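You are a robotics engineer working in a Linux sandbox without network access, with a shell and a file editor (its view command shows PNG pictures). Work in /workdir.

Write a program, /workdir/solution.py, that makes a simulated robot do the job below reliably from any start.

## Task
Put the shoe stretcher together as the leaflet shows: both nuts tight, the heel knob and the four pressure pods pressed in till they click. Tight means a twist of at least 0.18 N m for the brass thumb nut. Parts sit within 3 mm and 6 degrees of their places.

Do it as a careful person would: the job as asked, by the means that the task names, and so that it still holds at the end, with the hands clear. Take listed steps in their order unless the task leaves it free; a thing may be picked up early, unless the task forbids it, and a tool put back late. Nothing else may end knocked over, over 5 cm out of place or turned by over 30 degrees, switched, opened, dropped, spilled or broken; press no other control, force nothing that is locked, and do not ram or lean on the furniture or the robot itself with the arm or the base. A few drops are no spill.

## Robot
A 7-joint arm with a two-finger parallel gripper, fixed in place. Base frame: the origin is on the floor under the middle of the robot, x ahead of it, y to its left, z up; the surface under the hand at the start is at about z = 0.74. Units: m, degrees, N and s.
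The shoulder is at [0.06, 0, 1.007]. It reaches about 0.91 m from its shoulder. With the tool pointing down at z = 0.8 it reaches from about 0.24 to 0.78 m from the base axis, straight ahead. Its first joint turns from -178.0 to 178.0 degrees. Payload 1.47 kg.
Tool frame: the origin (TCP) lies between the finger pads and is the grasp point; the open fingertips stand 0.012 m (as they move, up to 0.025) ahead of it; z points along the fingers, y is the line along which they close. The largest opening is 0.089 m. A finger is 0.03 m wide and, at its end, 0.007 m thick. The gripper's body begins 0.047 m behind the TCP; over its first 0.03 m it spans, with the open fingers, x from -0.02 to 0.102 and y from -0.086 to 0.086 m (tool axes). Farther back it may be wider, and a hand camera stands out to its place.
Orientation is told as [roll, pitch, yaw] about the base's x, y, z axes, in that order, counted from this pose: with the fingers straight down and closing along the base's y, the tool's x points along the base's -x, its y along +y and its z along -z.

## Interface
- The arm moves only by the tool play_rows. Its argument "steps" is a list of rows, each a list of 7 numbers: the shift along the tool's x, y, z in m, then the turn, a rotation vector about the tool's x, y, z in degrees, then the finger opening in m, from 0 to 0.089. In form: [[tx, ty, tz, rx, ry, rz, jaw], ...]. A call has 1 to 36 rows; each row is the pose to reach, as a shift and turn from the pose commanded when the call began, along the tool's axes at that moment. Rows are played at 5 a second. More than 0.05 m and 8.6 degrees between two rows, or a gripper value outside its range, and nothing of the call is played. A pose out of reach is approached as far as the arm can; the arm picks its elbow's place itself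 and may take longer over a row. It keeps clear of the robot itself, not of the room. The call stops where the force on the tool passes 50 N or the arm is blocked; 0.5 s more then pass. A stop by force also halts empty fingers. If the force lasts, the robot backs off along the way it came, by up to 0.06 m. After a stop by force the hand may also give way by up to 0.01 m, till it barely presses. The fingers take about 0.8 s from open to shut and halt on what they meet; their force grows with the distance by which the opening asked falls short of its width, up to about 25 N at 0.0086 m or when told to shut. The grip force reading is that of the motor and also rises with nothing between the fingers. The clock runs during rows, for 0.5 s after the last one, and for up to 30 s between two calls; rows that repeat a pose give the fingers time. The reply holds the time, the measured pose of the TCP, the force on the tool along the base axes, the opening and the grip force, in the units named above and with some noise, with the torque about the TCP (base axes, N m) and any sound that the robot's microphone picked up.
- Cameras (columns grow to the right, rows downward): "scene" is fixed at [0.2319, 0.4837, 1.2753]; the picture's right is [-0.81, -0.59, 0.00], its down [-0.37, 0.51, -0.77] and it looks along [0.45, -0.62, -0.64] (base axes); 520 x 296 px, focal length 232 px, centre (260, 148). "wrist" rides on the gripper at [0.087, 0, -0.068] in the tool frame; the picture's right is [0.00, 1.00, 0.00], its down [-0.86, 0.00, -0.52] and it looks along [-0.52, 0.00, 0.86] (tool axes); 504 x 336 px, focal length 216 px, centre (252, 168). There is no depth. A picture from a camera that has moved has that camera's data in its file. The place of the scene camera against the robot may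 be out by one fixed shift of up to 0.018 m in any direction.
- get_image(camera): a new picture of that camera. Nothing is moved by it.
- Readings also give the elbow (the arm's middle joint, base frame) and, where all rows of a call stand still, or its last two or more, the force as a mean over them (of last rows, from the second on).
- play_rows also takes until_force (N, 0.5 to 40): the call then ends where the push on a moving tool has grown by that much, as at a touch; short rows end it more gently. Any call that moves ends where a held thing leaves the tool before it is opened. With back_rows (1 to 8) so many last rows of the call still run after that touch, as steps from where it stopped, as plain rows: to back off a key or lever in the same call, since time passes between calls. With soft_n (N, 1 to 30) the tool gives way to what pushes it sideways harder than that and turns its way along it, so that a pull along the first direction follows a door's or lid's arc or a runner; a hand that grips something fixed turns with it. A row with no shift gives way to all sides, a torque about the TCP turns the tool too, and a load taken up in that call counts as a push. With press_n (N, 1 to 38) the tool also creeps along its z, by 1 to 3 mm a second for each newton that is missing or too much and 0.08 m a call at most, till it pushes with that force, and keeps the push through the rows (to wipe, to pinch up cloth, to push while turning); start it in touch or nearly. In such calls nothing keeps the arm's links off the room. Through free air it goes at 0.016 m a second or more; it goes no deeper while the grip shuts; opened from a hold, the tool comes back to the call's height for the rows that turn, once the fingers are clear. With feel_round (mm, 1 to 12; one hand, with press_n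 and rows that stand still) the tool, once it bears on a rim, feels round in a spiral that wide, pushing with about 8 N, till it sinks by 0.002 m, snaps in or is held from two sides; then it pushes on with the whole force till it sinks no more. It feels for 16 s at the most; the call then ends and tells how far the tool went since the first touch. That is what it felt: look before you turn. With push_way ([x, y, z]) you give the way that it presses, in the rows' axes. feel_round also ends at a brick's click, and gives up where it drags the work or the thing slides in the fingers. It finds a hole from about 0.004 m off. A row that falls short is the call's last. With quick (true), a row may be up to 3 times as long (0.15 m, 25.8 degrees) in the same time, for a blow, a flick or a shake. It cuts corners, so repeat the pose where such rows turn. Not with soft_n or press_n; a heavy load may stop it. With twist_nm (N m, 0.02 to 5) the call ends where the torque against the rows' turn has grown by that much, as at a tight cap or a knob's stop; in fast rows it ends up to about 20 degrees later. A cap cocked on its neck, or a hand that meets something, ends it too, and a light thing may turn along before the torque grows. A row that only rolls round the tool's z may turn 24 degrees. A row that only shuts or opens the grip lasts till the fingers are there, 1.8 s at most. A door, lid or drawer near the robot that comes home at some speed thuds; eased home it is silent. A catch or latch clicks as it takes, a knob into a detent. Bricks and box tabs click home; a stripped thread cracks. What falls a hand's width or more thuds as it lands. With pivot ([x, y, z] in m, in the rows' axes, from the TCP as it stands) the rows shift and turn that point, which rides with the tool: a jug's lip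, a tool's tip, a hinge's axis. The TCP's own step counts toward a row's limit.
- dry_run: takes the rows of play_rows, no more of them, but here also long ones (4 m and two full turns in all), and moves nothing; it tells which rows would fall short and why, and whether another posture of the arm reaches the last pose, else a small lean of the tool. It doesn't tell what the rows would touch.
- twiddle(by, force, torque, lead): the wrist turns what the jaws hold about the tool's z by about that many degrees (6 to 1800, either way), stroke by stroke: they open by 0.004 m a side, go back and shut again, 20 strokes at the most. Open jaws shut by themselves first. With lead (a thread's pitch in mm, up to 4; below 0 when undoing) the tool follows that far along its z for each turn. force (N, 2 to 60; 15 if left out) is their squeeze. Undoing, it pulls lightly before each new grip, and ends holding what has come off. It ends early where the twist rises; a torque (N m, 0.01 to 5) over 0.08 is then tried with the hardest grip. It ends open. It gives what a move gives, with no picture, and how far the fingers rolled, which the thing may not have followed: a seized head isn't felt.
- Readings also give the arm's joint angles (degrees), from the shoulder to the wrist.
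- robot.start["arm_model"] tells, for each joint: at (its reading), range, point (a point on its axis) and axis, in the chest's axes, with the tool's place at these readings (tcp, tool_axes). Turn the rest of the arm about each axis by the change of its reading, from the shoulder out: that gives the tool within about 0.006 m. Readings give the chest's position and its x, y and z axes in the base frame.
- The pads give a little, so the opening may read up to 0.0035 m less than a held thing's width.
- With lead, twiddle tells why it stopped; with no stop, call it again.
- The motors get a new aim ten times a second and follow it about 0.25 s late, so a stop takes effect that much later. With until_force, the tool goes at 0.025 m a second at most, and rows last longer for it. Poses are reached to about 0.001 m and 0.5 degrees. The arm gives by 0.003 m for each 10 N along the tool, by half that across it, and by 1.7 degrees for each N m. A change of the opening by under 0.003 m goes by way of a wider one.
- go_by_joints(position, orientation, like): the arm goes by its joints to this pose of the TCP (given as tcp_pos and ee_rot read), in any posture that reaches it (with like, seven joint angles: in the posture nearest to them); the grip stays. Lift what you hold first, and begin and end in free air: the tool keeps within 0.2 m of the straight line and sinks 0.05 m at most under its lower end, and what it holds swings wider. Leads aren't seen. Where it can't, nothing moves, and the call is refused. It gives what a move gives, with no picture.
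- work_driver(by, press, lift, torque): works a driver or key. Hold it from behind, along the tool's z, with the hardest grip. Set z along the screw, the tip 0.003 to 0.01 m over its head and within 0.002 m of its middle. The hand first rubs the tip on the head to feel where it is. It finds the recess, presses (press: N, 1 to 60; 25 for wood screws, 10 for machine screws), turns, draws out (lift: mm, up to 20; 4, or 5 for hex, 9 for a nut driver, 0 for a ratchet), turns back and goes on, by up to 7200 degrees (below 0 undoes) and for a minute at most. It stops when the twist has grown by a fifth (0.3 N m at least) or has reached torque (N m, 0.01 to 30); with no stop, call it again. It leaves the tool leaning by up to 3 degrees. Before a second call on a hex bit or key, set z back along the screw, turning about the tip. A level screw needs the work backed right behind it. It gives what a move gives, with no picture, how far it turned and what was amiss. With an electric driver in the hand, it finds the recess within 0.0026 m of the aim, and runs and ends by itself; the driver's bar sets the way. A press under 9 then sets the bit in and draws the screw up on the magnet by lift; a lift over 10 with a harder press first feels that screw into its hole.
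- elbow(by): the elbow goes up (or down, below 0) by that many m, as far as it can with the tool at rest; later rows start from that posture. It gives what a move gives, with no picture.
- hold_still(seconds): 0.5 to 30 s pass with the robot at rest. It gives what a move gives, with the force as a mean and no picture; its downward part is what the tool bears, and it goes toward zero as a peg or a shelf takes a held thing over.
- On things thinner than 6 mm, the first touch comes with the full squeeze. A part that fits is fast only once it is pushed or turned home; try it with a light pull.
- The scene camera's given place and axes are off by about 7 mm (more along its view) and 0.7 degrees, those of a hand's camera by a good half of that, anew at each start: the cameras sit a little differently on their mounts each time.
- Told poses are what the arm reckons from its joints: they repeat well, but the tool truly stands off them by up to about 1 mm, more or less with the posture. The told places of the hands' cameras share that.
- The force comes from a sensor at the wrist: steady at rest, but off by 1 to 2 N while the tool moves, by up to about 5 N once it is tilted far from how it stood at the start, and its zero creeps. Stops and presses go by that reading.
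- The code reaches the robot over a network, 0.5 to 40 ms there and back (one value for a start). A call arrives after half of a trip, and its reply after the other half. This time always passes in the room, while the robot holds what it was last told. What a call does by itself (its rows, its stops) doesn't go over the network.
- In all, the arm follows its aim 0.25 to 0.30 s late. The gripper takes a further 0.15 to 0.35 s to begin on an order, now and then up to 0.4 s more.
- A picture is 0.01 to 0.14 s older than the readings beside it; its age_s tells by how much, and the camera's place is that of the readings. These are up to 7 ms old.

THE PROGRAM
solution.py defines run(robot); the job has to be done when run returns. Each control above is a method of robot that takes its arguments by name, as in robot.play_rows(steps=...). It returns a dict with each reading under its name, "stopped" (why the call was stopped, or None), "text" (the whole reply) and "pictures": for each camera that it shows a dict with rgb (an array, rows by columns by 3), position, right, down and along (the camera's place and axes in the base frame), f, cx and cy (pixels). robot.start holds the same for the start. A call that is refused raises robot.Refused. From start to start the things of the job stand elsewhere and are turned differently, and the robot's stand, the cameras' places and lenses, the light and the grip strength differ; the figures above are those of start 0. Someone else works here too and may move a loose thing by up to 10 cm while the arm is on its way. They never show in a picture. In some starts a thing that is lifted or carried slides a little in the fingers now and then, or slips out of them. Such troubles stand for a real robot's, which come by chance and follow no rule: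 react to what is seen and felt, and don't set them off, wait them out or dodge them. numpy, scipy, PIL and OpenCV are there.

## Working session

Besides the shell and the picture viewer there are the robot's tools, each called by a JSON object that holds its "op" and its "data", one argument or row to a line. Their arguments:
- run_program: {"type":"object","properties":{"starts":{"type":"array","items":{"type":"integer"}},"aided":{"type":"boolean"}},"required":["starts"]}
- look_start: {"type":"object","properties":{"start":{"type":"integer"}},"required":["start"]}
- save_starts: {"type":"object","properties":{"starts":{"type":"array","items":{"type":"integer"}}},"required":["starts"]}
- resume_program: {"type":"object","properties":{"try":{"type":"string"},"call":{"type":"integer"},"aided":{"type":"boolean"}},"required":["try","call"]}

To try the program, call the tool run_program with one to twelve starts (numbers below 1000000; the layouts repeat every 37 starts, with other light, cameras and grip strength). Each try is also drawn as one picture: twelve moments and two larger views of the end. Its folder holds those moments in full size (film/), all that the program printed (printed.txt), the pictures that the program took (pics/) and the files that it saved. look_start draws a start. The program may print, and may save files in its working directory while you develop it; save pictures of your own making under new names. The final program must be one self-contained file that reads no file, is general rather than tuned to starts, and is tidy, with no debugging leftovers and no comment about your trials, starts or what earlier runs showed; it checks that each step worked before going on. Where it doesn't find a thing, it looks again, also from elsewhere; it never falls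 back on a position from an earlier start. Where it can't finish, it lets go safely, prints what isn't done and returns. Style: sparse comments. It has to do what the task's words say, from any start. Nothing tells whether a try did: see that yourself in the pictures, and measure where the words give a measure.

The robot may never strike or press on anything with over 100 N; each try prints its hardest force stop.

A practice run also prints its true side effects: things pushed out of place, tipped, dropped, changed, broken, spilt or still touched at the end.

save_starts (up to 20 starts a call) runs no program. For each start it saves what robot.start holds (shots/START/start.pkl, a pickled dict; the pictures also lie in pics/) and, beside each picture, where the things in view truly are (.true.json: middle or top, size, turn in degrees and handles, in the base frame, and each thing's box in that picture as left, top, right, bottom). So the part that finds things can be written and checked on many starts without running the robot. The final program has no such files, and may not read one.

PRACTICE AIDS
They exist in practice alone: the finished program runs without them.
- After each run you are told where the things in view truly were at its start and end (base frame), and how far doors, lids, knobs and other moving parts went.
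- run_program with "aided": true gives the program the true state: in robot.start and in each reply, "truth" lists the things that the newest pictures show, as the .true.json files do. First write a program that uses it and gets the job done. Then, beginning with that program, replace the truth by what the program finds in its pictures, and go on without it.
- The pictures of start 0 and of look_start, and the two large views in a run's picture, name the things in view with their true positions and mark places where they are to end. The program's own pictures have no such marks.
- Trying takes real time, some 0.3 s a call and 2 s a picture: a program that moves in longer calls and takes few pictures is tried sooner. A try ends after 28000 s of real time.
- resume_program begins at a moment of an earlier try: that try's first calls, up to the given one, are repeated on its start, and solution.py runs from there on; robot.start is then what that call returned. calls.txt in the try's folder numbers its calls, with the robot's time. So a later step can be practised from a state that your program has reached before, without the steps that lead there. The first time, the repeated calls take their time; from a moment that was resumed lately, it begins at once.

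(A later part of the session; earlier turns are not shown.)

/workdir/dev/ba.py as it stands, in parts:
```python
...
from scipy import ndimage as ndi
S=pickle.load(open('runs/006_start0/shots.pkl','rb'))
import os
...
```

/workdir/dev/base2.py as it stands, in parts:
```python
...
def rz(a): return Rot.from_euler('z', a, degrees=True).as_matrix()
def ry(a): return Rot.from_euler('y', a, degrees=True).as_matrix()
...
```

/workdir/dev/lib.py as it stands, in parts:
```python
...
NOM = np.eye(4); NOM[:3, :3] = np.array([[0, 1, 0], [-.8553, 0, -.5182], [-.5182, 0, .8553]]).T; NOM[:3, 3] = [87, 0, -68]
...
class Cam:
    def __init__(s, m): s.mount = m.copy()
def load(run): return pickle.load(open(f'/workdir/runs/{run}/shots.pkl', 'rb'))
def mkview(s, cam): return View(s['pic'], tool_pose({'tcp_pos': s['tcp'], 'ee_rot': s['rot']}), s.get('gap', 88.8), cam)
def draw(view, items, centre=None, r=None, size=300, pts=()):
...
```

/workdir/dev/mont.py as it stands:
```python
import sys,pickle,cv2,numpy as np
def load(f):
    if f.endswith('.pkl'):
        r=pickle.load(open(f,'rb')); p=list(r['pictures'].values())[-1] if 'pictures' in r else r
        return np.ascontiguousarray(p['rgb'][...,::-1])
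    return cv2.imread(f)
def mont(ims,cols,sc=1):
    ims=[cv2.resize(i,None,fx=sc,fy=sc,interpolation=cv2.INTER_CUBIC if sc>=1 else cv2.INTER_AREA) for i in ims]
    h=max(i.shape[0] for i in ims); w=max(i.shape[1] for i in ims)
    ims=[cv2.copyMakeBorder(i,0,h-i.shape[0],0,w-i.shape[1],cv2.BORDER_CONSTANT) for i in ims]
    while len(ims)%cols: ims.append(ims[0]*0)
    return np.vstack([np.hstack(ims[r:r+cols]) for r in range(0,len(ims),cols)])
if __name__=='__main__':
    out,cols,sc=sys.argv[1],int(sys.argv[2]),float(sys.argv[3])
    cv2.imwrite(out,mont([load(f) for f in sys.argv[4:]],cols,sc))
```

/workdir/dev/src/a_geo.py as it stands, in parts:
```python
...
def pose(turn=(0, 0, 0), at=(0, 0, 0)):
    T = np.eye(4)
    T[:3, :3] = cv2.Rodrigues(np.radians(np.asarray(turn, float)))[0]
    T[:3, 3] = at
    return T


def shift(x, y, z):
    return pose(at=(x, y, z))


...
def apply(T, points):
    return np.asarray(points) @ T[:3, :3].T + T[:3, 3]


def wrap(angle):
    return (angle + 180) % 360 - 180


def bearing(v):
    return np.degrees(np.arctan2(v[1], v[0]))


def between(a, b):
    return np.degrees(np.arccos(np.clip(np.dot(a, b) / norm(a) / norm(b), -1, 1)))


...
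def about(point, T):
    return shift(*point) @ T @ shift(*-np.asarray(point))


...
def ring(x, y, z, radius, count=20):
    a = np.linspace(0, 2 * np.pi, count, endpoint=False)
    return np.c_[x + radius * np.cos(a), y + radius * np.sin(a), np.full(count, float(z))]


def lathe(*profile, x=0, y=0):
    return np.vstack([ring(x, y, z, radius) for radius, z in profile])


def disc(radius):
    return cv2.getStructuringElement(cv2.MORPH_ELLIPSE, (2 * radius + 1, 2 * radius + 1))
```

View /workdir/pics/m1.png

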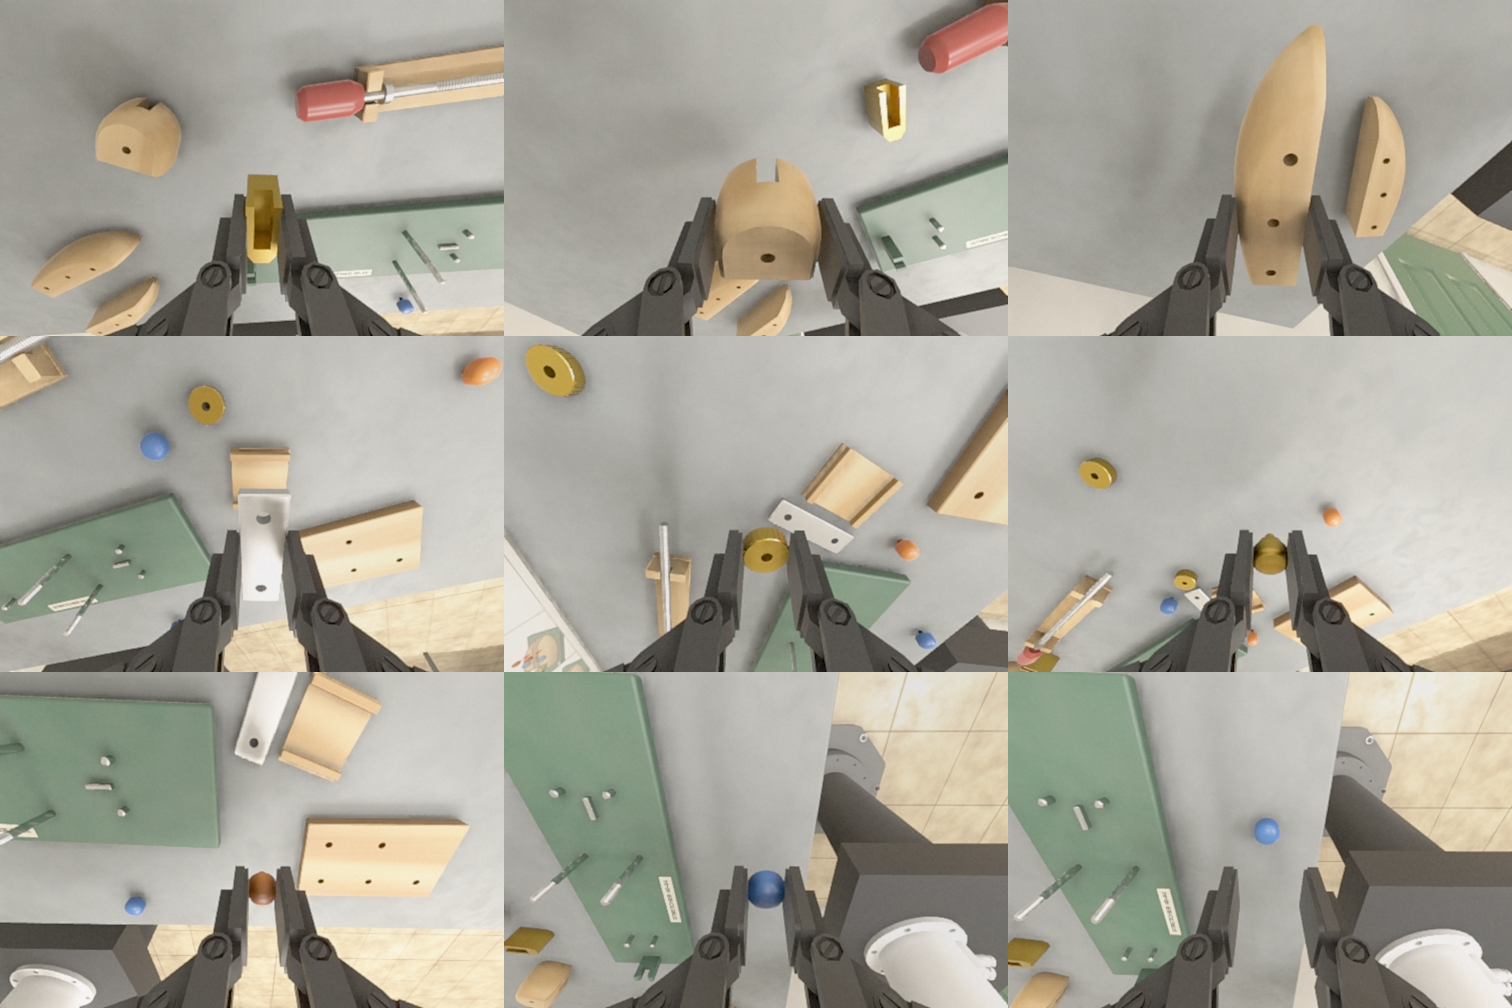

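```bash
cd /workdir/dev/src; cat > b_shapes.py <<'E'
# ---------------------------------------------------------------- the things and the hand

class Shape:
    """Convex pieces, plus flat marks (holes, slots, labels) given as (corners, normal, shade)."""

    def __init__(self, name, colour, pieces, steel=(), marks=(), grips=(), rests=((0, 0, 0),),
                 axis=None, twins=((0, 0, 0),)):
        self.name, self.colour, self.marks, self.grips = name, colour, list(marks), list(grips)
        self.coloured = len(pieces)
        hulls = [ConvexHull(p) for p in [*pieces, *steel]]
        self.pieces = [h.points[h.vertices] for h in hulls]
        self.planes = [np.unique(h.equations.round(5), axis=0) for h in hulls]
        self.points = np.vstack(self.pieces)
        self.middle = (self.points.min(0) + self.points.max(0)) / 2
        self.radius = norm(self.points - self.middle, axis=1).max()
        self.axis = None if axis is None else np.array(axis, float)
        self.twins = [about(self.middle, pose(t)) for t in twins]
        self.rests = [self.laid(pose(t)) for t in rests]

    def laid(self, T):
        """T moved so that the thing touches z = 0 with its middle over the origin."""
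        x, y, _ = apply(T, self.middle)
        return shift(-x, -y, -apply(T, self.points)[:, 2].min()) @ T


def hole(x, y, z, radius, facing=1, shade=-1):
    return ring(x, y, z, radius), UP * facing, shade


def mirror(points):
    return np.asarray(points) * [1, -1, 1]


def slab(length, width, height, edge):
    a = np.radians([0, 30, 60, 90])
    corner = np.array([(np.cos(u) * np.cos(v), np.sin(u) * np.cos(v), np.sin(v)) for u in a for v in a])
    corner = (corner - 1) * edge + np.array([length, width, height]) / 2
    return np.vstack([corner * s for s in box(*[(-1, 1)] * 3)]) + UP * height / 2


def heel_side(levels, inner):
    points = []
    for z, half, back, front, waist in levels:
        points += [(front, inner, z), (front, half, z)]
        for a in np.linspace(np.arcsin(inner / half), np.pi / 2, 8):
            points.append((waist + (back - waist) * np.cos(a), half * np.sin(a), z))
    return np.array(points)


HEEL_LEVELS = [(0, 24, -18, 26, 4), (8, 26, -20, 27, 4), (16, 27, -21, 27, 4), (24, 27, -21, 27, 4), (32, 25, -19, 26, 4), (39, 22, -17, 23, 4), (45, 19.5, -15, 19, 4)]


def heel_block(levels=HEEL_LEVELS):
    leg, roof = heel_side(levels, 5.5), heel_side(levels[3:], 0)
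    return Shape('heel block', 'wood', [leg, mirror(leg), np.vstack([roof, mirror(roof)])],
                 marks=[hole(0, 0, 45, 3)])


TOE_STATIONS = [(-14.5, 16, 36), (10, 20, 36), (35, 22, 36), (60, 20, 36), (82, 15, 36), (100, 8, 33), (115, 1, 27), (125, -6, 20), (130.5, -12, 13)]
TOE_FLANK = [(0.95, 0), (1, 0.3), (0.95, 0.65), (0.85, 0.9), (0.7, 1)]


def toe_block(name, side, stations=TOE_STATIONS, flank=TOE_FLANK, inner=-17):
    body = [(x, side * (inner + (y - inner) * u), z * v) for x, y, z in stations for u, v in [(0, 0), (0, 1), *flank]]
    return Shape(name, 'wood', [np.array(body)],
                 marks=[hole(0, 0, 36, 3.5), hole(44, 0, 36, 3), hole(82, -6 * side, 36, 3)])


BED = Shape('stretcher bed', 'green', [slab(330, 115, 15, 2), box((-156, -146), (4.3, 11), (15, 40)), box((-156, -146), (-11, -4.3), (15, 40))],
            steel=[lathe((3, 15), (3, top), x=x, y=y * s) for x, y, top in [(24, 26, 72), (88.5, 20, 23), (-99.1, 15, 28)] for s in (1, -1)] + [box((66, 86), (-2, 2), (15, 21))],
            marks=[(box((-71, 1), (-53, -41), [15]), UP, 1)] + [hole(x, y * s, top, 2.8, shade=1) for x, y, top in [(88.5, 20, 23), (-99.1, 15, 28)] for s in (1, -1)])
WEDGE = Shape('wedge', 'brass',
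              [box((-20, 13), (-8.5, 8.5), (0, 14)), box((-20, 13), (4.3, 8.5), (0, 27)), box((-20, 13), (-8.5, -4.3), (0, 27)),
               np.vstack([box((8.6, 13), (-8.5, 8.5), (0, 27)), box([20], (-4.5, 4.5), (0, 27))])],
              marks=[(box((-20, 8.6), (-4.3, 4.3), [27]), UP, -1)])
HEEL = heel_block()
LEFT_TOE, RIGHT_TOE = toe_block('left toe block', 1), toe_block('right toe block', -1)
LINK = Shape('link', None, [], steel=[slab(78, 24, 7, 1)], marks=[hole(x, 0, z, 3.3, f) for x in (-26, 26) for z, f in [(7, 1), (0, -1)]])
NUT = Shape('thumb nut', 'brass', [lathe((13, 0), (13, 11))], marks=[hole(0, 0, 11, 3), hole(0, 0, 0, 3, -1)], axis=UP)
KNOB = Shape('heel knob', 'brass', [lathe((10, 15), (10, 21), (8, 23)), lathe((7, 9), (7, 15)), lathe((3, 0), (3, 9))], axis=UP)
BLUE = Shape('blue pod', 'blue', [lathe((10.5, 9), (10.5, 15), (8, 19), (4, 21)), lathe((3, 0), (3, 9))], axis=UP)
ORANGE = Shape('orange pod', 'orange', [lathe((8, 9), (8, 17), (6, 20), (3, 21)), lathe((3, 0), (3, 9))], axis=UP)
SPINDLE = Shape('spindle', 'red', [apply(ry(90), lathe((9, -140.5), (13, -135), (13, -103), (9, -96)))],
                steel=[apply(ry(90), lathe((4, -96), (4, 140.5))), apply(ry(90), lathe((7, -84.5), (7, -79)))], axis=(1, 0, 0))


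def tip(gap):
    """How far the fingertips stand ahead of the TCP."""
    return np.sqrt(55 ** 2 - (gap / 2 - 9) ** 2) - 30


def fingers(gap):
    sections = [[(0, 0), (7.5, 0), (0, -9), (7.5, -9)], [(0, -7), (12, -7), (0, -38), (14, -38)],
                [(0, -37), (19, -38), (36, -57), (42, -75), (0, -75)]]
    return [np.array([(x, side * (gap / 2 + y), tip(gap) + z) for y, z in section for x in (-16, 16)])
            for section in sections for side in (1, -1)]


def tool_pose(reading):
    T = shift(*np.array(reading['tcp_pos']) * 1000 - TABLE)
    T[:3, :3] = Rotation.from_euler('xyz', reading['ee_rot'], degrees=True).as_matrix()
    return T @ ry(180)


E
cat > c_view.py <<'E'
# ---------------------------------------------------------------- seeing

def paint(image, points, value=1):
    hull = cv2.convexHull(np.round(np.clip(points, -4000, 4000) * 16).astype(np.int32))
    return cv2.fillConvexPoly(image, hull, value, shift=4)


def sample(image, points, outside=0):
    points = np.asarray(points, np.float32)
    flat = points.reshape(len(points), -1, 2)
    values = cv2.remap(image, flat, None, cv2.INTER_LINEAR, borderValue=(outside,) * 3)
    return values.reshape(points.shape[:-1] + image.shape[2:])


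def ramp(x, low, high):
    return np.clip((x - low) / (high - low), 0, 1)


class View:
    """A picture of the wrist camera, balanced so that the table is grey and of brightness 1."""

    def __init__(self, picture, tool, gap, camera):
        self.tool, self.camera, self.f = tool, camera, picture['f']
        self.centre = np.array([picture['cx'], picture['cy']]) - 0.5
        rgb = picture['rgb'].astype(np.float32)
        self.free = np.ones(rgb.shape[:2], np.float32)
        for piece in fingers(gap):
            paint(self.free, self.project(apply(tool, piece)), 0)
        self.free = cv2.erode(self.free, disc(2), borderValue=0)
        pixels = cv2.blur(rgb, (5, 5))[self.free > 0][::7]
        grey = pixels[(np.ptp(pixels, axis=1) < 0.2 * pixels.max(1)) & (pixels.max(1) > 50)]
        self.rgb = rgb / np.float32(np.median(grey, axis=0) if len(grey) > 500 else 120)
        self.hsv = cv2.cvtColor(cv2.GaussianBlur(self.rgb, (0, 0), 0.7) + 0.02, cv2.COLOR_RGB2HSV)
        self.maps = {}

    @property
    def eye(self):
        return self.tool @ self.camera.mount

    def project(self, points, eye=None):
        eye = self.eye if eye is None else eye
        q = (np.asarray(points) - eye[:3, 3]) @ eye[:3, :3]
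        return q[..., :2] / np.maximum(q[..., 2:], 5) * self.f + self.centre

    def ground(self, pixels, z):
        eye, q = self.eye, (np.asarray(pixels) - self.centre) / self.f
        ray = q @ eye[:3, :2].T + eye[:3, 2]
        return eye[:3, 3] + ray * (z - eye[2, 3]) / np.minimum(ray[..., 2:], -1e-3)

    def colour(self, name):
        if name not in self.maps:
            hue, sat, value = cv2.split(self.hsv)
            low, high, pale, deep = COLOURS[name]
            off = np.abs(wrap(hue - (low + high) / 2)) - (high - low) / 2
            self.maps[name] = ramp(off, 2, -2) * ramp(sat, pale - .05, pale + .05) * ramp(sat, deep + .05, deep - .05)
        return self.maps[name]


COLOURS = {'wood': (24, 42, 0.25, 0.68), 'brass': (37, 62, 0.5, 2), 'green': (90, 175, 0.15, 2), 'blue': (195, 250, 0.35, 2), 'orange': (10, 27, 0.55, 2), 'red': (-15, 10, 0.4, 2)}


def rim(points, view, spacing):
    """Points spaced along the pictured outline of a convex set, their normals, and its sides."""
    pixels = view.project(points)
    order = cv2.convexHull(pixels.astype(np.float32), returnPoints=False)[:, 0]
    after = np.roll(order, -1)
    sides = pixels[after] - pixels[order]
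    lengths = norm(sides, axis=1) + 1e-9
    normals = sides[:, ::-1] * [1, -1] / lengths[:, None]
    ends = np.cumsum(lengths)
    count = int(np.clip(ends[-1] / spacing, 6, 200))
    at = (np.arange(count) + 0.5) * ends[-1] / count
    k = np.searchsorted(ends, at)
    share = ((ends[k] - at) / lengths[k])[:, None]
    return points[order[k]] * share + points[after[k]] * (1 - share), normals[k], (normals, (normals * pixels[order]).sum(1))


def hidden(points, eye, shape, T):
    """Which of the points the thing hides from the eye."""
    points, eye = apply(inv(T), points), apply(inv(T), eye)
    result = np.zeros(len(points), bool)
    for planes in shape.planes:
        start = points @ planes[:, :3].T + planes[:, 3] - 1.0
        rate = (eye - points) @ planes[:, :3].T + 1e-9
        enter = np.where(rate < 0, -start / rate, 0).max(1)
        result |= np.maximum(enter, 0.025) < np.where(rate > 0, -start / rate, 1).min(1)
    return result


def outline(shape, T, view, others=()):
    """Visible edge points of a thing: places, normals in the picture, shades and whether coloured."""
    eye = view.eye[:3, 3]
    rims = [rim(apply(T, piece), view, 3) for piece in shape.pieces]
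    points, normals = np.vstack([r[0] for r in rims]), np.vstack([r[1] for r in rims])
    owner = np.repeat(np.arange(len(rims)), [len(r[0]) for r in rims])
    coloured = owner < shape.coloured
    beside = view.project(points) + normals * 0.7
    keep = np.ones(len(points), bool)
    for k, (_, _, (sides, offsets)) in enumerate(rims):
        keep &= ((beside @ sides.T - offsets).max(1) > 0) | (~coloured & (k < shape.coloured) & (shape is BED))
    rows = [np.c_[points, normals, np.zeros(len(points)), coloured][keep]]
    for corners, normal, shade in shape.marks:
        corners = apply(T, corners)
        if between(T[:3, :3] @ normal, eye - corners[0]) < 68:
            points, normals, _ = rim(corners, view, 2)
            rows.append(np.c_[points, normals, np.tile([shade, 0], (len(points), 1))])
    rows = np.vstack(rows)
    rows = rows[sample(view.free, view.project(rows[:, :3])) > 0.99]
    for other, place in others:
        rows = rows[~hidden(rows[:, :3], eye, other, place)]
    return rows[:, :3], rows[:, 3:5], rows[:, 5], rows[:, 6] > 0


def edges(shape, T, view, span, others=()):
    """Seeks the true edge across each point of the outline, up to span pixels off."""
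    points, normals, shades, coloured = outline(shape, T, view, others)
    if not len(points):
        return points, normals, normals, shades, shades
    steps = np.arange(-np.ceil(span) - 2, np.ceil(span) + 2.1, 0.5)
    pixels = view.project(points)
    lines = pixels[:, None] + normals[:, None] * steps[:, None]
    along = normals[:, None, ::-1] * [0.7, -0.7]
    profile = (sample(view.rgb, lines + along) + sample(view.rgb, lines - along)) / 2
    change = (profile[:, 5:-1] + profile[:, 4:-2] - profile[:, 2:-4] - profile[:, 1:-5]) / 2
    light = change.mean(2)
    strength = np.hypot(light, 1.5 * norm(change - light[..., None], axis=2))
    strength = np.where(shades[:, None] == 0, strength, np.maximum(-shades[:, None] * light, 0))
    merit = np.sqrt(np.minimum(strength, 0.6))
    if coloured.any():
        match = sample(view.colour(shape.colour), lines)
        fall = np.clip(match[:, :-6] - match[:, 6:], -0.2, 1)
        merit = np.where(coloured[:, None], merit * (0.35 + 0.65 * fall), merit)
    peak = (strength[:, 1:-1] >= strength[:, :-2]) & (strength[:, 1:-1] > strength[:, 2:])
    merit = merit[:, 1:-1] * peak * np.exp(-0.5 * (steps[4:-4] / span) ** 2)
    row, best = np.arange(len(points)), merit.argmax(1)
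    before, top, after = (strength[row, best + k] for k in range(3))
    offset = steps[4 + best] + np.clip(0.25 * (after - before) / (2 * top - before - after + 1e-9), -0.25, 0.25)
    weight = ramp(top, 0.03, 0.12) * peak[row, best]
    return points, normals, pixels + normals * offset[:, None], weight, shades


FLAT = np.eye(6)[[0, 1, 5]]
FREE = np.eye(6)


def nudge(step):
    return pose(step[3:], step[:3])


def refine(shape, T, views, freedom=FLAT, spans=(6, 4, 3, 2, 2), others=(), axes=np.eye(4)):
    """Moves T, along the given freedoms, until the thing's outline lies on the pictured edges."""
    for span in spans:
        frame = axes.copy()
        frame[:3, 3] = apply(T, shape.middle)
        trials = [frame @ nudge(f * 0.01) @ inv(frame) for f in freedom]
        slopes, errors, weights = [], [], []
        for view in views:
            points, normals, found, weight, shades = edges(shape, T, view, span, others)
            pixels = view.project(np.array([points, *(apply(t, points) for t in trials)]))
            slopes.append(((pixels[1:] - pixels[0]) * normals).sum(2).T / 0.01)
            errors.append(((found - pixels[0]) * normals).sum(1))
            weights.append(weight * (1 + np.abs(shades)))
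        step = robust_step(np.vstack(slopes), np.concatenate(errors), np.concatenate(weights), span / 4)
        T = frame @ nudge(step @ freedom) @ inv(frame) @ T
    return T


def robust_step(slopes, errors, weights, scale):
    step = np.zeros(slopes.shape[1])
    for widen in (3, 2, 1, 1):
        weighted = slopes.T * weights / (1 + ((errors - slopes @ step) / (scale * widen)) ** 2)
        step = np.linalg.solve(weighted @ slopes + 0.05 * np.eye(len(step)), weighted @ errors)
    return step


E
cd /workdir; cat > dev/f1.py <<'E'
exec(open('/workdir/dev/lib.py').read())
S=load('012_start0'); cam=Cam(M0)
V={}
for s in S: V.setdefault(s['tag'],[]).append(mkview(s,cam))
def at(shape,x,y,yaw,z=0): return shift(x,y,z)@rz(yaw)@shape.laid(np.eye(4))
IT={'wedge':(WEDGE,at(WEDGE,559,-22.5,170)),'heel':(HEEL,at(HEEL,592,69,150)),'toe':(LEFT_TOE,at(LEFT_TOE,450,209,-66)),'blue':(BLUE,at(BLUE,507,-317,0)),'orange':(ORANGE,at(ORANGE,376,-340,0)),'knob':(KNOB,at(KNOB,543,-530,0)),'nut':(NUT,at(NUT,520,-369,0)),'handle':(SPINDLE,at(SPINDLE,592,-195,-91,7))}
if __name__=='__main__':
    ims=[]
    for k,(sh,T) in IT.items():
        t=time.time(); T2=refine(sh,T,V[k]); print(k,apply(T2,sh.middle),bearing(T2[:3,0]),time.time()-t)
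        for i in (1,9): ims.append(draw(V[k][i],[(sh,T2)],apply(T2,sh.middle if k!='handle' else [-100,0,0]),int(min(sh.radius,70)*1.5),330))
    cv2.imwrite('pics/m1.png',mont(ims,4))
E
python3 dev/f1.py
```

```text
wedge [558.77 -22.71  13.5 ] 170.1093057685758 0.1443161964416504
heel [591.95  68.24  22.5 ] 150.4003600164883 0.12097692489624023
toe [449.81 208.78  18.  ] -66.39780200815224 0.1208658218383789
blue [ 506.84 -317.98   10.5 ] 4.773199463740256 0.07831239700317383
orange [ 376.2  -339.88   10.5 ] 5.607416145142534 0.0777900218963623
knob [ 542.98 -529.97   11.5 ] 9.469547948750689 0.10250377655029297
nut [ 519.53 -369.37    5.5 ] -2.598742465198189 0.09612846374511719
handle [ 592.49 -195.8    20.  ] -90.99124553310051 0.1310100555419922
```

View /workdir/pics/m1.png

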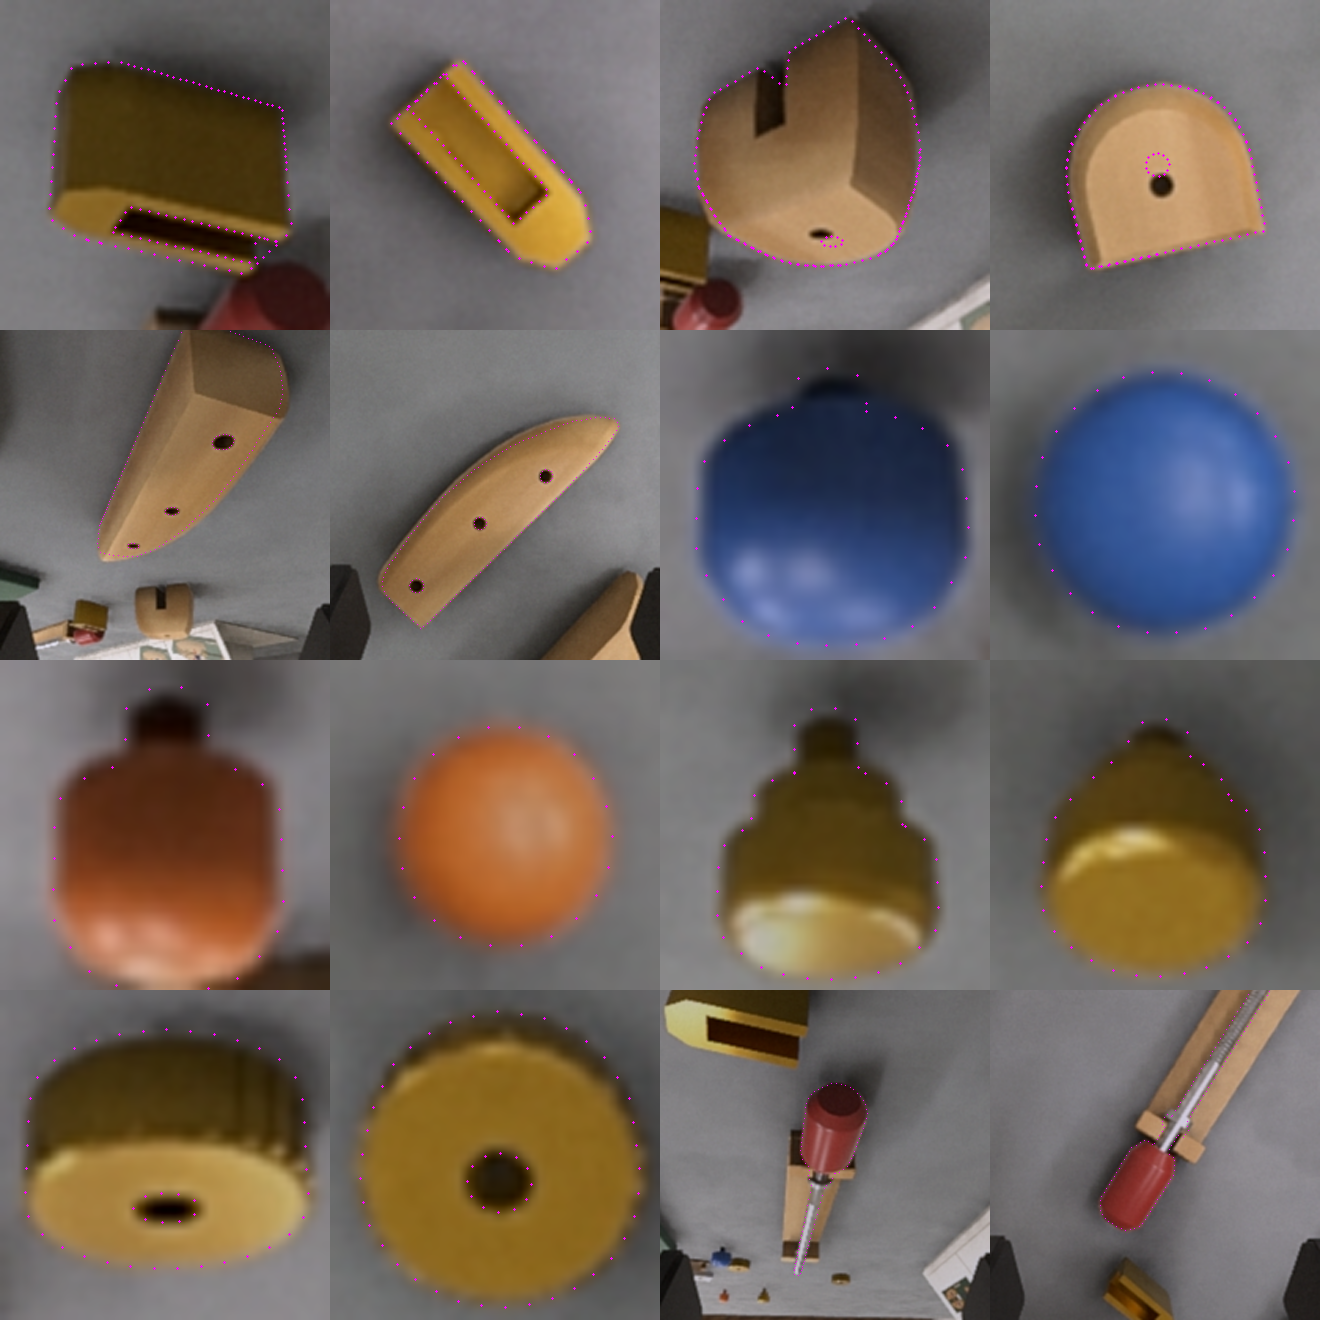

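```bash
cd /workdir; python3 - <<'E'
s=open('dev/src/c_view.py').read()
s=s.replace("""        self.rgb = rgb / np.float32(np.median(grey, axis=0) if len(grey) > 500 else 120)
""","""        if len(grey) > 2000:
            level = grey.mean(1, keepdims=True)
            camera.grey = np.median(grey / level, axis=0) * np.median(level)
        self.rgb = rgb / np.float32(camera.grey)
""")
open('dev/src/c_view.py','w').write(s)
s=open('dev/lib.py').read().replace("s.mount = m.copy()","s.mount = m.copy(); s.grey = 120")
open('dev/lib.py','w').write(s)
E
cat > dev/f2.py <<'E'
exec(open('/workdir/dev/f1.py').read().replace("__name__=='__main__'","0"))
from scipy.optimize import least_squares
S6=load('006_start0'); g=lambda a,b:[mkview(s,cam) for s in S6[a:b+1]]
for k,(a,b) in dict(wedge=(9,12),heel=(13,16),toe=(17,20),nut=(25,28),knob=(29,32),orange=(33,36),handle=(37,44),link=(21,24),bed=(1,8)).items(): V.setdefault(k,[]).extend(g(a,b))
def fitshape(make,p0,T,views,colour,ncol=None,name='',prior=0.3,free=FLAT):
    global BED
    p0=np.array(p0,float); p=p0.copy(); n=len(p); off=np.zeros((len(views),3)); tools=[v.tool.copy() for v in views]
    for span in (8,4,2.5,2):
        pieces,marks=make(p); nc=len(pieces) if ncol is None else ncol
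        sh=Shape('x',colour,pieces[:nc],pieces[nc:],marks); obs=[]
        if name=='bed': BED=sh
        for i,v in enumerate(views):
            P,N,Q,W,Sd=edges(sh,T,v,span)
            if not len(P): continue
            L=apply(inv(T),P)
            own=np.argmin([np.abs((L@pl[:,:3].T+pl[:,3]).max(1))+np.abs((v.project(apply(T,pc))@N.T).max(0)-(v.project(P)*N).sum(1)) for pl,pc in zip(sh.planes,sh.pieces)],0)
            if marks: own=np.where(Sd!=0,len(pieces)+np.argmin([norm(np.maximum(0,np.maximum(m[0].min(0)-L,L-m[0].max(0))),axis=1) for m in marks],0),own)
            for o in set(own): m=own==o; obs.append((i,o,N[m],(Q[m]*N[m]).sum(1),W[m]))
        def res(x):
            pcs,mk=make(x[:n]); A=pcs+[m[0] for m in mk]; TT=T@nudge(x[n:n+len(free)]@free); A=[apply(TT,a) for a in A]; d=x[n+len(free):].reshape(-1,3)
            E=[v.eye for v in views]
            return np.concatenate([((views[i].project(A[o]-d[i],E[i])@N.T).max(0)-q)*W for i,o,N,q,W in obs]+[(x[:n]-p0)*prior,x[n:n+len(free)]*.05,(d+off).ravel()*3])
        r=least_squares(res,np.r_[p,np.zeros(len(free)+off.size)],loss='cauchy',f_scale=span/4,max_nfev=12,diff_step=None)
        p=r.x[:n]; T=T@nudge(r.x[n:n+len(free)]@free); off+=r.x[n+len(free):].reshape(-1,3)
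        for v,t,o in zip(views,tools,off): v.tool=shift(*o)@t
    print(name,'medres',np.median(np.abs(r.fun)).round(3),'off',off.std(0),'pos',T[:3,3],bearing(T[:3,0]).round(2),'\n  ',np.round(p,1).tolist(),flush=True)
    for v,t in zip(views,tools): v.tool=t
    return sh,T
def wedge(p):
    L,w,h,sx,sw,sz,cx,cw=p
    return [box((-L,cx),(-w,w),(0,sz)),box((-L,cx),(sw,w),(0,h)),box((-L,cx),(-w,-sw),(0,h)),np.vstack([box((sx,cx),(-w,w),(0,h)),box([L],(-cw,cw),(0,h))])],[(box((-L,sx),(-sw,sw),[h]),UP,-1),(box([-L],(-sw,sw),(sz,h)),np.array([-1.,0,0]),1)]
def heel(p):
    lv=[(z,*p[4*k:4*k+4]) for k,z in enumerate((0,12,24,35,45))]; t=p[20]; th=p[21]
    leg=heel_side(lv,t); roof=heel_side(lv[2:],0)
    return [leg,mirror(leg),np.vstack([roof,mirror(roof)])],[hole(0,0,45,p[22]),(box([lv[1][3]],(-t,t),(0,th)),np.array([1.,0,0]),-1)]
XS=(-14.5,10,35,60,82,100,115,125,130.5)
def toe(p):
    xs=list(XS); xs[0]=p[18]; xs[-1]=p[19]; inner=p[20]
    fl=[(p[21]/30,0),(1,0.35),(p[22]/30,.6),(p[23]/30,.85),(p[24]/30,1),(p[29]/30,1),(0,p[30]/30),(p[31]/30,0)]
    body=[(x,inner+(y-inner)*u,z*v) for x,y,z in zip(xs,p[:9],p[9:18]) for u,v in fl]
    return [np.array(body)],[hole(0,0,36,p[25]),hole(p[27],0,36,p[26]),hole(p[28],p[32],p[33],p[26])]
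def pod(p): return [lathe((p[0],p[1]),(p[2],p[3]),(p[4],p[5]),(p[6],p[7]),(p[8],p[9])),lathe((p[10],0),(p[11],1.5),(p[11],p[1]))],[]
def knob(p): return [lathe((p[0],p[1]),(p[2],p[3]),(p[2],p[4]),(p[5],p[6])),lathe((p[7],p[8]),(p[9],p[1])),lathe((p[10],0),(p[11],1.5),(p[11],p[8]))],[]
def nut(p): return [lathe((p[0],0),(p[1],1.5),(p[1],p[2]-1.5),(p[3],p[2]))],[hole(0,0,p[5],p[4])]
def link(p): return [slab(p[0],p[1],p[2],max(p[3],.1))],[hole(s*p[4],0,p[2],p[5]) for s in (1,-1)]
def spindle(p): return [apply(ry(90),lathe((p[0],-p[1]),(p[2],p[3]),(p[2],p[4]),(p[5],p[6]))),apply(ry(90),lathe((p[7],p[6]),(p[7],p[1]))),apply(ry(90),lathe((p[8],p[9]),(p[8],p[10])))],[]
def bed(p):
    pins=[(p[4],p[5],p[6]),(p[7],p[8],p[9]),(p[10],p[11],p[12])]; r=p[13]
    return [slab(p[0],p[1],p[2],max(p[3],.1)),box(p[14:16],p[16:18],(15,p[18])),box(p[14:16],-p[16:18],(15,p[18]))]+[lathe((r,15),(r,t),x=x,y=y*s) for x,y,t in pins for s in (1,-1)]+[box(p[19:21],(-p[21],p[21]),(15,p[22]))],[(box(p[23:25],p[25:27],[p[2]]),UP,1)]+[hole(x,y*s,t,p[27],shade=1) for x,y,t in pins[1:] for s in (1,-1)]+[(box(p[19:21],(-p[21],p[21]),[p[22]]),UP,1)]
J={'wedge':(wedge,[20,8.5,27,8.6,4.3,14,13,4.5],IT['wedge'][1],'brass',None),
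'heel':(heel,[24,-23,21,-1, 26.5,-25.5,22,-1, 27,-26,22,-1, 24,-23,20,-1, 19.5,-20,15,-1, 5.5,24,3],IT['heel'][1]@shift(5,0,0),'wood',None),
'toe':(toe,[s[1] for s in TOE_STATIONS]+[s[2] for s in TOE_STATIONS]+[-14.5,130.5,-17,28.5,28.5,26,21,3.5,3,44,82,1,25,0,-6,36],IT['toe'][1],'wood',None),
'blue':(pod,[9.5,8,10.5,10,10.5,15,8,19,4,21,2.5,3],IT['blue'][1],'blue',None),'orange':(pod,[7.5,8,8,10,8,17,6,20,3,21,2.5,3],IT['orange'][1],'orange',None),
'knob':(knob,[9,14,10,16,21,8,23,7,8,7,2.5,3],IT['knob'][1],'brass',None),'nut':(nut,[12.5,13,11,12.5,2.8,11],IT['nut'][1],'brass',None),
'link':(link,[78,24,7,1,26,3.3],at(LINK,446.5,-385.7,-110.2,11),None,0),'handle':(spindle,[9,140.5,13,-135,-103,9,-96,4,7,-84.5,-79],IT['handle'][1],'red',1),
'bed':(bed,[330,115,15,2,24,26,72,88.5,20,23,-99.1,15,28,3,-156,-146,4.3,11,40,66,86,2,21,-71,1,-53,-41,2.8],shift(411.83,-139,0)@rz(-91.97),'green',3)}
V['bed']+=[V['blue'][i] for i in range(0,12,2)]+[V['wedge'][i] for i in (2,3,4,9)]+[V['handle'][i] for i in (2,3,4,5)]
if __name__=='__main__':
  for k in sys.argv[1:]:
    mk,p0,T,col,nc=J[k]; sh,T=fitshape(mk,p0,T,V[k],col,nc,k,free=FLAT[:2] if k in('blue','orange','knob','nut') else FLAT)
    if k=='bed':
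        cv2.imwrite('pics/m1.png',mont([draw(V['bed'][i],[(sh,T)],apply(T,c),r,450) for i,c,r in ((1,(60,0,30),80),(2,(60,0,30),80),(5,(-125,0,20),70),(6,(-125,0,20),70),(15,(-125,0,20),55),(19,(-125,0,20),55))],3))
E
export OMP_NUM_THREADS=1 OPENBLAS_NUM_THREADS=1; (time python3 dev/f2.py wedge heel toe blue orange > /tmp/o1 2>&1 &  python3 dev/f2.py knob nut link handle bed > /tmp/o2 2>&1; wait); cat /tmp/o1 /tmp/o2
```

```text
wedge medres 0.171 off [0.08 0.11 0.1 ] pos [558.81 -22.7    0.  ] 170.03 
   [19.9, 7.9, 26.9, 8.7, 4.3, 13.6, 12.9, 3.8]
heel medres 0.165 off [0.19 0.12 0.33] pos [590.01  69.41   0.  ] 150.5 
   [24.9, -24.7, 20.1, -1.4, 27.1, -27.0, 22.0, -0.6, 26.5, -26.2, 21.4, 0.6, 24.9, -24.8, 20.4, 0.3, 19.8, -20.0, 15.9, 0.9, 4.9, 25.6, 2.9]
toe medres 0.202 off [0.68 0.25 0.2 ] pos [424.35 261.09   0.  ] -66.5 
   [18.3, 21.6, 23.8, 22.7, 19.1, 12.8, 0.8, -6.5, -11.5, 35.8, 35.9, 35.8, 35.0, 31.2, 26.3, 31.5, 21.3, 13.3, -14.1, 130.7, -17.2, 28.3, 29.1, 27.3, 23.6, 3.2, 2.9, 43.9, 81.9, -0.0, 25.3, 0.6, -5.8, 35.9]
blue medres 0.123 off [0.08 0.07 0.07] pos [ 506.87 -317.97    0.  ] 0.0 
   [10.0, 7.5, 10.3, 9.4, 10.3, 15.6, 8.2, 19.0, 4.0, 21.0, 1.7, 2.9]
orange medres 0.097 off [0.05 0.06 0.1 ] pos [ 376.22 -339.92    0.  ] 0.0 
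   [7.7, 7.8, 7.8, 9.8, 7.8, 16.0, 6.4, 19.2, 3.4, 21.0, 1.6, 2.7]
knob medres 0.145 off [0.12 0.06 0.1 ] pos [ 543.  -530.2    0. ] 0.0 
   [9.4, 13.5, 9.6, 15.9, 20.9, 7.6, 22.7, 6.7, 7.9, 6.9, 1.7, 2.8]
nut medres 0.141 off [0.06 0.12 0.2 ] pos [ 519.62 -369.44    0.  ] 0.0 
   [12.8, 13.1, 10.6, 12.7, 2.9, 10.7]
link medres 0.0 off [0.4  0.01 0.  ] pos [ 446.34 -385.89   11.  ] -109.84 
   [78.0, 25.9, 9.5, 0.9, 27.9, -2.0]
handle medres 0.542 off [0.47 1.3  0.35] pos [ 592.65 -194.03   20.  ] -90.8 
   [8.7, 138.6, 12.5, -133.7, -101.5, 8.2, -93.9, 2.5, 6.0, -81.1, -78.0]
bed medres 0.294 off [0.27 0.33 0.44] pos [ 411.76 -139.46    0.  ] -91.81 
   [330.1, 114.1, 14.4, 4.8, 23.9, 26.0, 70.5, 87.8, 20.1, 21.7, -100.2, 15.1, 26.9, 2.9, -153.2, -143.9, 5.4, 11.7, 40.9, 65.3, 84.2, 1.7, 18.7, -70.3, 0.1, -51.0, -38.7, 2.9]
real	0m24.537s
user	0m22.968s
sys	0m1.394s
```

View /workdir/pics/m1.png

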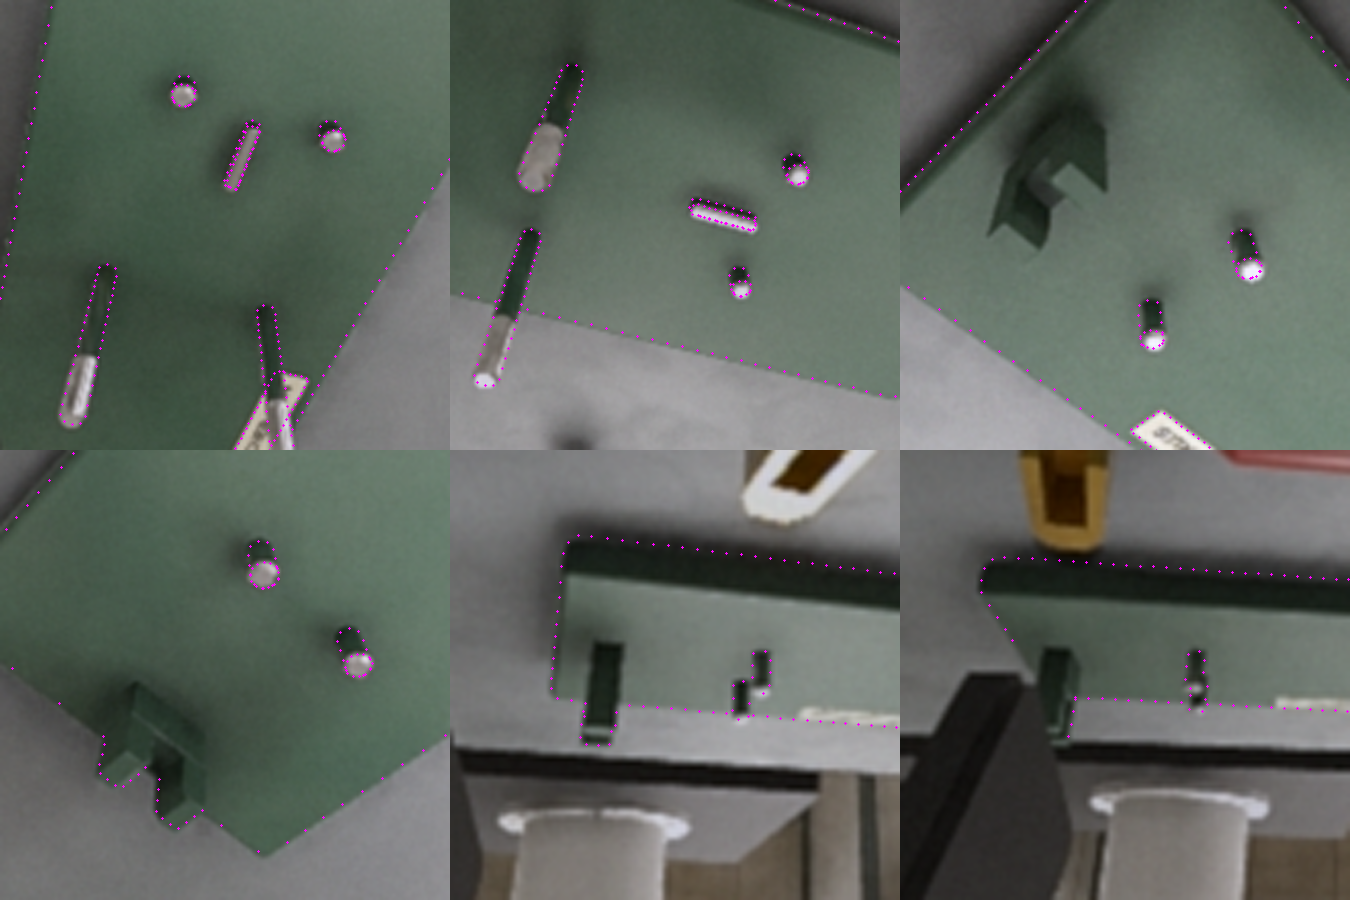

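```bash
cd /workdir; export OMP_NUM_THREADS=1 OPENBLAS_NUM_THREADS=1; sed -i 's/for span in (8,4,2.5,2)/for span in (2,2,2,2)/; s/(d+off).ravel()\*3/(d+off).ravel()*12/' dev/f2.py
python3 - <<'E'
s=open('dev/f2.py').read()
s=s.replace("    mk,p0,T,col,nc=J[k];","    mk,p0,T,col,nc=J[k]\n    if k=='toe': T=refine(LEFT_TOE,T,V[k])\n    0;")
s+='''    if k=='handle':
        cv2.imwrite('pics/m1.png',mont([draw(V[k][i],[(sh,T)],apply(T,c),r,400) for i,c,r in ((2,(-100,0,0),60),(3,(-100,0,0),60),(8,(-100,0,0),60),(10,(-100,0,0),60),(12,(-100,0,0),60),(16,(110,0,0),60))],3))
'''
open('dev/f2.py','w').write(s)
E
python3 dev/f2.py toe link > /tmp/o1 2>&1 &  python3 dev/f2.py bed handle > /tmp/o2 2>&1; wait; cat /tmp/o1 /tmp/o2; grep -n "true screw\|true brass wedge\|true heel b\|true hinge" runs/009_start0/printed.txt
```

```text
toe medres 0.186 off [0.37 0.11 0.05] pos [424.4  261.06   0.  ] -66.47 
   [18.4, 19.7, 24.0, 22.6, 13.3, 11.5, 1.1, -10.2, -10.4, 35.9, 35.8, 35.4, 34.9, 35.7, 29.2, 25.2, 22.6, 13.2, -14.1, 130.4, -17.1, 28.2, 28.4, 27.6, 23.5, 3.2, 2.9, 43.9, 81.9, -0.2, 25.0, 0.3, -5.9, 36.0]
link medres 0.0 off [0. 0. 0.] pos [ 446.87 -384.2    11.  ] -107.67 
   [78.0, 24.2, 4.7, 0.8, 26.9, 3.2]
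bed medres 0.244 off [0.27 0.19 0.3 ] pos [ 411.96 -139.45    0.  ] -91.89 
   [330.3, 114.9, 14.7, 4.5, 23.9, 26.0, 71.1, 87.8, 20.1, 22.7, -100.1, 15.0, 27.6, 2.9, -154.5, -145.8, 5.3, 11.8, 40.6, 65.3, 84.2, 1.8, 19.9, -70.3, 0.1, -51.2, -38.8, 2.9]
handle medres 0.37 off [0.36 0.12 0.35] pos [ 592.61 -195.39   20.  ] -90.85 
   [8.5, 140.4, 12.6, -135.1, -103.1, 8.8, -95.5, 3.4, 6.7, -85.5, -80.1]
2:   true brass wedge [559. -22.  97.] 170.0 0 [0.824, 0.851]
4:   true brass wedge [ 409. -215.   35.] -92.0 0 [0.761, 0.788]
9:   true brass wedge [ 410. -213.   29.] -92.0 0 [0.755, 0.782]
10:   true brass wedge [ 410. -213.   28.] -92.0 0 [0.755, 0.782]
12:   true screw spindle [ 592. -195.  105.] -91.0 11 [0.83, 0.861]
14:   true screw spindle [413. -78.  46.] -92.0 11 [0.77, 0.801]
18:   true screw spindle [414. -78.  34.] -92.0 11 [0.758, 0.789]
19:   true screw spindle [414. -79.  33.] -92.0 11 [0.758, 0.788]
21:   true heel block [592.  68. 107.] 150.0 0 [0.824, 0.869]
48:   true hinge link [ 446. -385.   99.] -110.0 0 [0.836, 0.843]
50:   true hinge link [ 411. -163.   78.] -92.0 1 [0.814, 0.821]
54:   true hinge link [ 410. -162.   55.] -92.0 0 [0.791, 0.798]
55:   true hinge link [ 410. -162.   55.] -92.0 0 [0.791, 0.798]
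```

View /workdir/pics/m1.png

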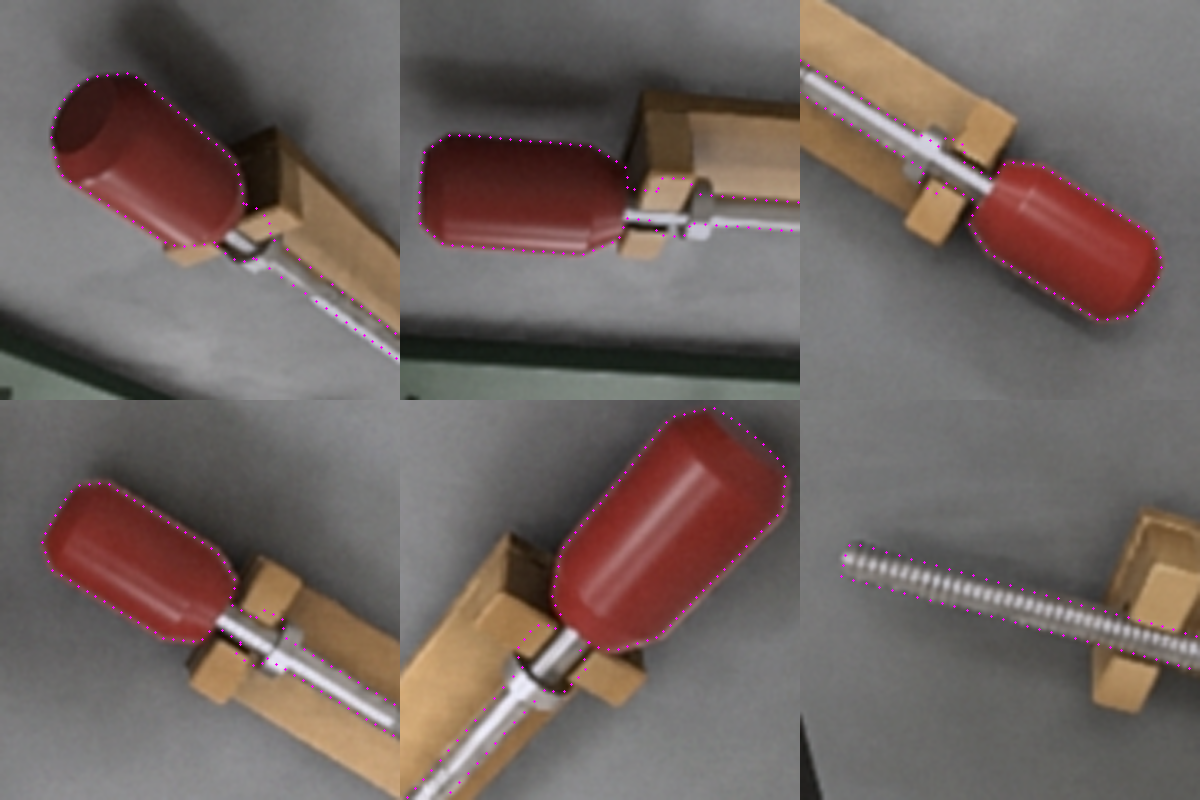

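```bash
cd /workdir; export OMP_NUM_THREADS=1 OPENBLAS_NUM_THREADS=1
python3 - <<'E'
s=open('dev/f2.py').read()
s=s.replace("-385.7,-110.2,11","-385.7,-20.2,11")
s=s.replace("V['bed']+=","""def toe2(p):
    xs=[0,25,50,75,97,115,130,140,p[9]]; 
    o=np.array([(x,w) for x,w in zip(xs,p[:9])]+[(p[10],0),(0,0)])
    lv=[(0,p[11]/100,p[12]/40),(p[19],1,1),(p[20],p[13]/100,p[14]/40),(p[21],p[15]/100,p[16]/40),(36,p[17]/100,p[18]/40)]
    return [np.vstack([np.c_[o*[a,b]+[-14,-17],np.full(len(o),z)] for z,a,b in lv])],[hole(0,0,36,3.2),hole(44,0,36,2.9),hole(82,-6,36,2.9)]
J['toe']=(toe2,[35.4,39,41,39.6,35,28,18,11,6,144.5,141, 97,37.6,98,39,94,36.5,88,31,12,22,30],IT['toe'][1],'wood',None)
def heel2(p):
    lv=[(z,27*k/27,-27*k/27,p[0]*k/27,0) for z,k in ((0,p[1]),(p[2],p[3]),(p[4],p[5]),(p[6],p[7]),(45,p[8]))]
    leg=heel_side(lv,4.9); roof=heel_side(lv[2:],0)
    return [leg,mirror(leg),np.vstack([roof,mirror(roof)])],[hole(0,0,45,2.9)]
J['heel']=(heel2,[22,24.9,12,27,25,26.4,35,24.9,19.9],IT['heel'][1]@shift(5,0,0),'wood',None)
V['bed']+=""")
open('dev/f2.py','w').write(s)
E
python3 dev/f2.py toe > /tmp/o1 2>&1 &  python3 dev/f2.py link heel > /tmp/o2 2>&1; wait; cat /tmp/o1 /tmp/o2
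cat > /tmp/m.py <<'E'
exec(open('/workdir/dev/lib.py').read())
ims=[]
for st in (0,14,15,16,17,18,19,41):
    for s in load(f'011_start{st}'):
        if s['tag'].startswith('lost'):
            v=mkview(s,Cam(NOM)); c=[t for t in s['truth'] if t['name']==s['tag'][5:]]
            t=min(c,key=lambda t:norm(np.array(t['centre'][:2])*1000-v.tool[:2,3])); P=np.array(t['centre'])*1000-TABLE
            im=draw(v,[],P,int(max(t['size'])*500+12),240); cv2.putText(im,f"{st} {t['tilt']}",(3,15),0,.5,(255,255,255)); ims.append(im)
cv2.imwrite('pics/m1.png',mont(ims,7))
E
python3 /tmp/m.py
```

```text
toe medres 0.156 off [0.38 0.09 0.08] pos [424.16 260.97   0.  ] -66.22 
   [35.6, 38.0, 41.0, 39.9, 36.0, 29.3, 20.4, 11.2, 4.1, 144.9, 145.2, 97.8, 37.7, 96.4, 38.7, 88.0, 35.6, 82.7, 30.8, 11.2, 22.3, 32.0]
link medres 0.154 off [0.2  0.47 0.01] pos [ 446.37 -386.16   11.  ] -20.02 
   [77.0, 22.7, 7.4, 0.1, 25.9, 3.2]
heel medres 0.175 off [0.2  0.09 0.14] pos [589.94  69.4    0.  ] 150.47 
   [21.9, 24.8, 5.9, 27.1, 24.7, 26.3, 37.3, 24.5, 19.7]
```

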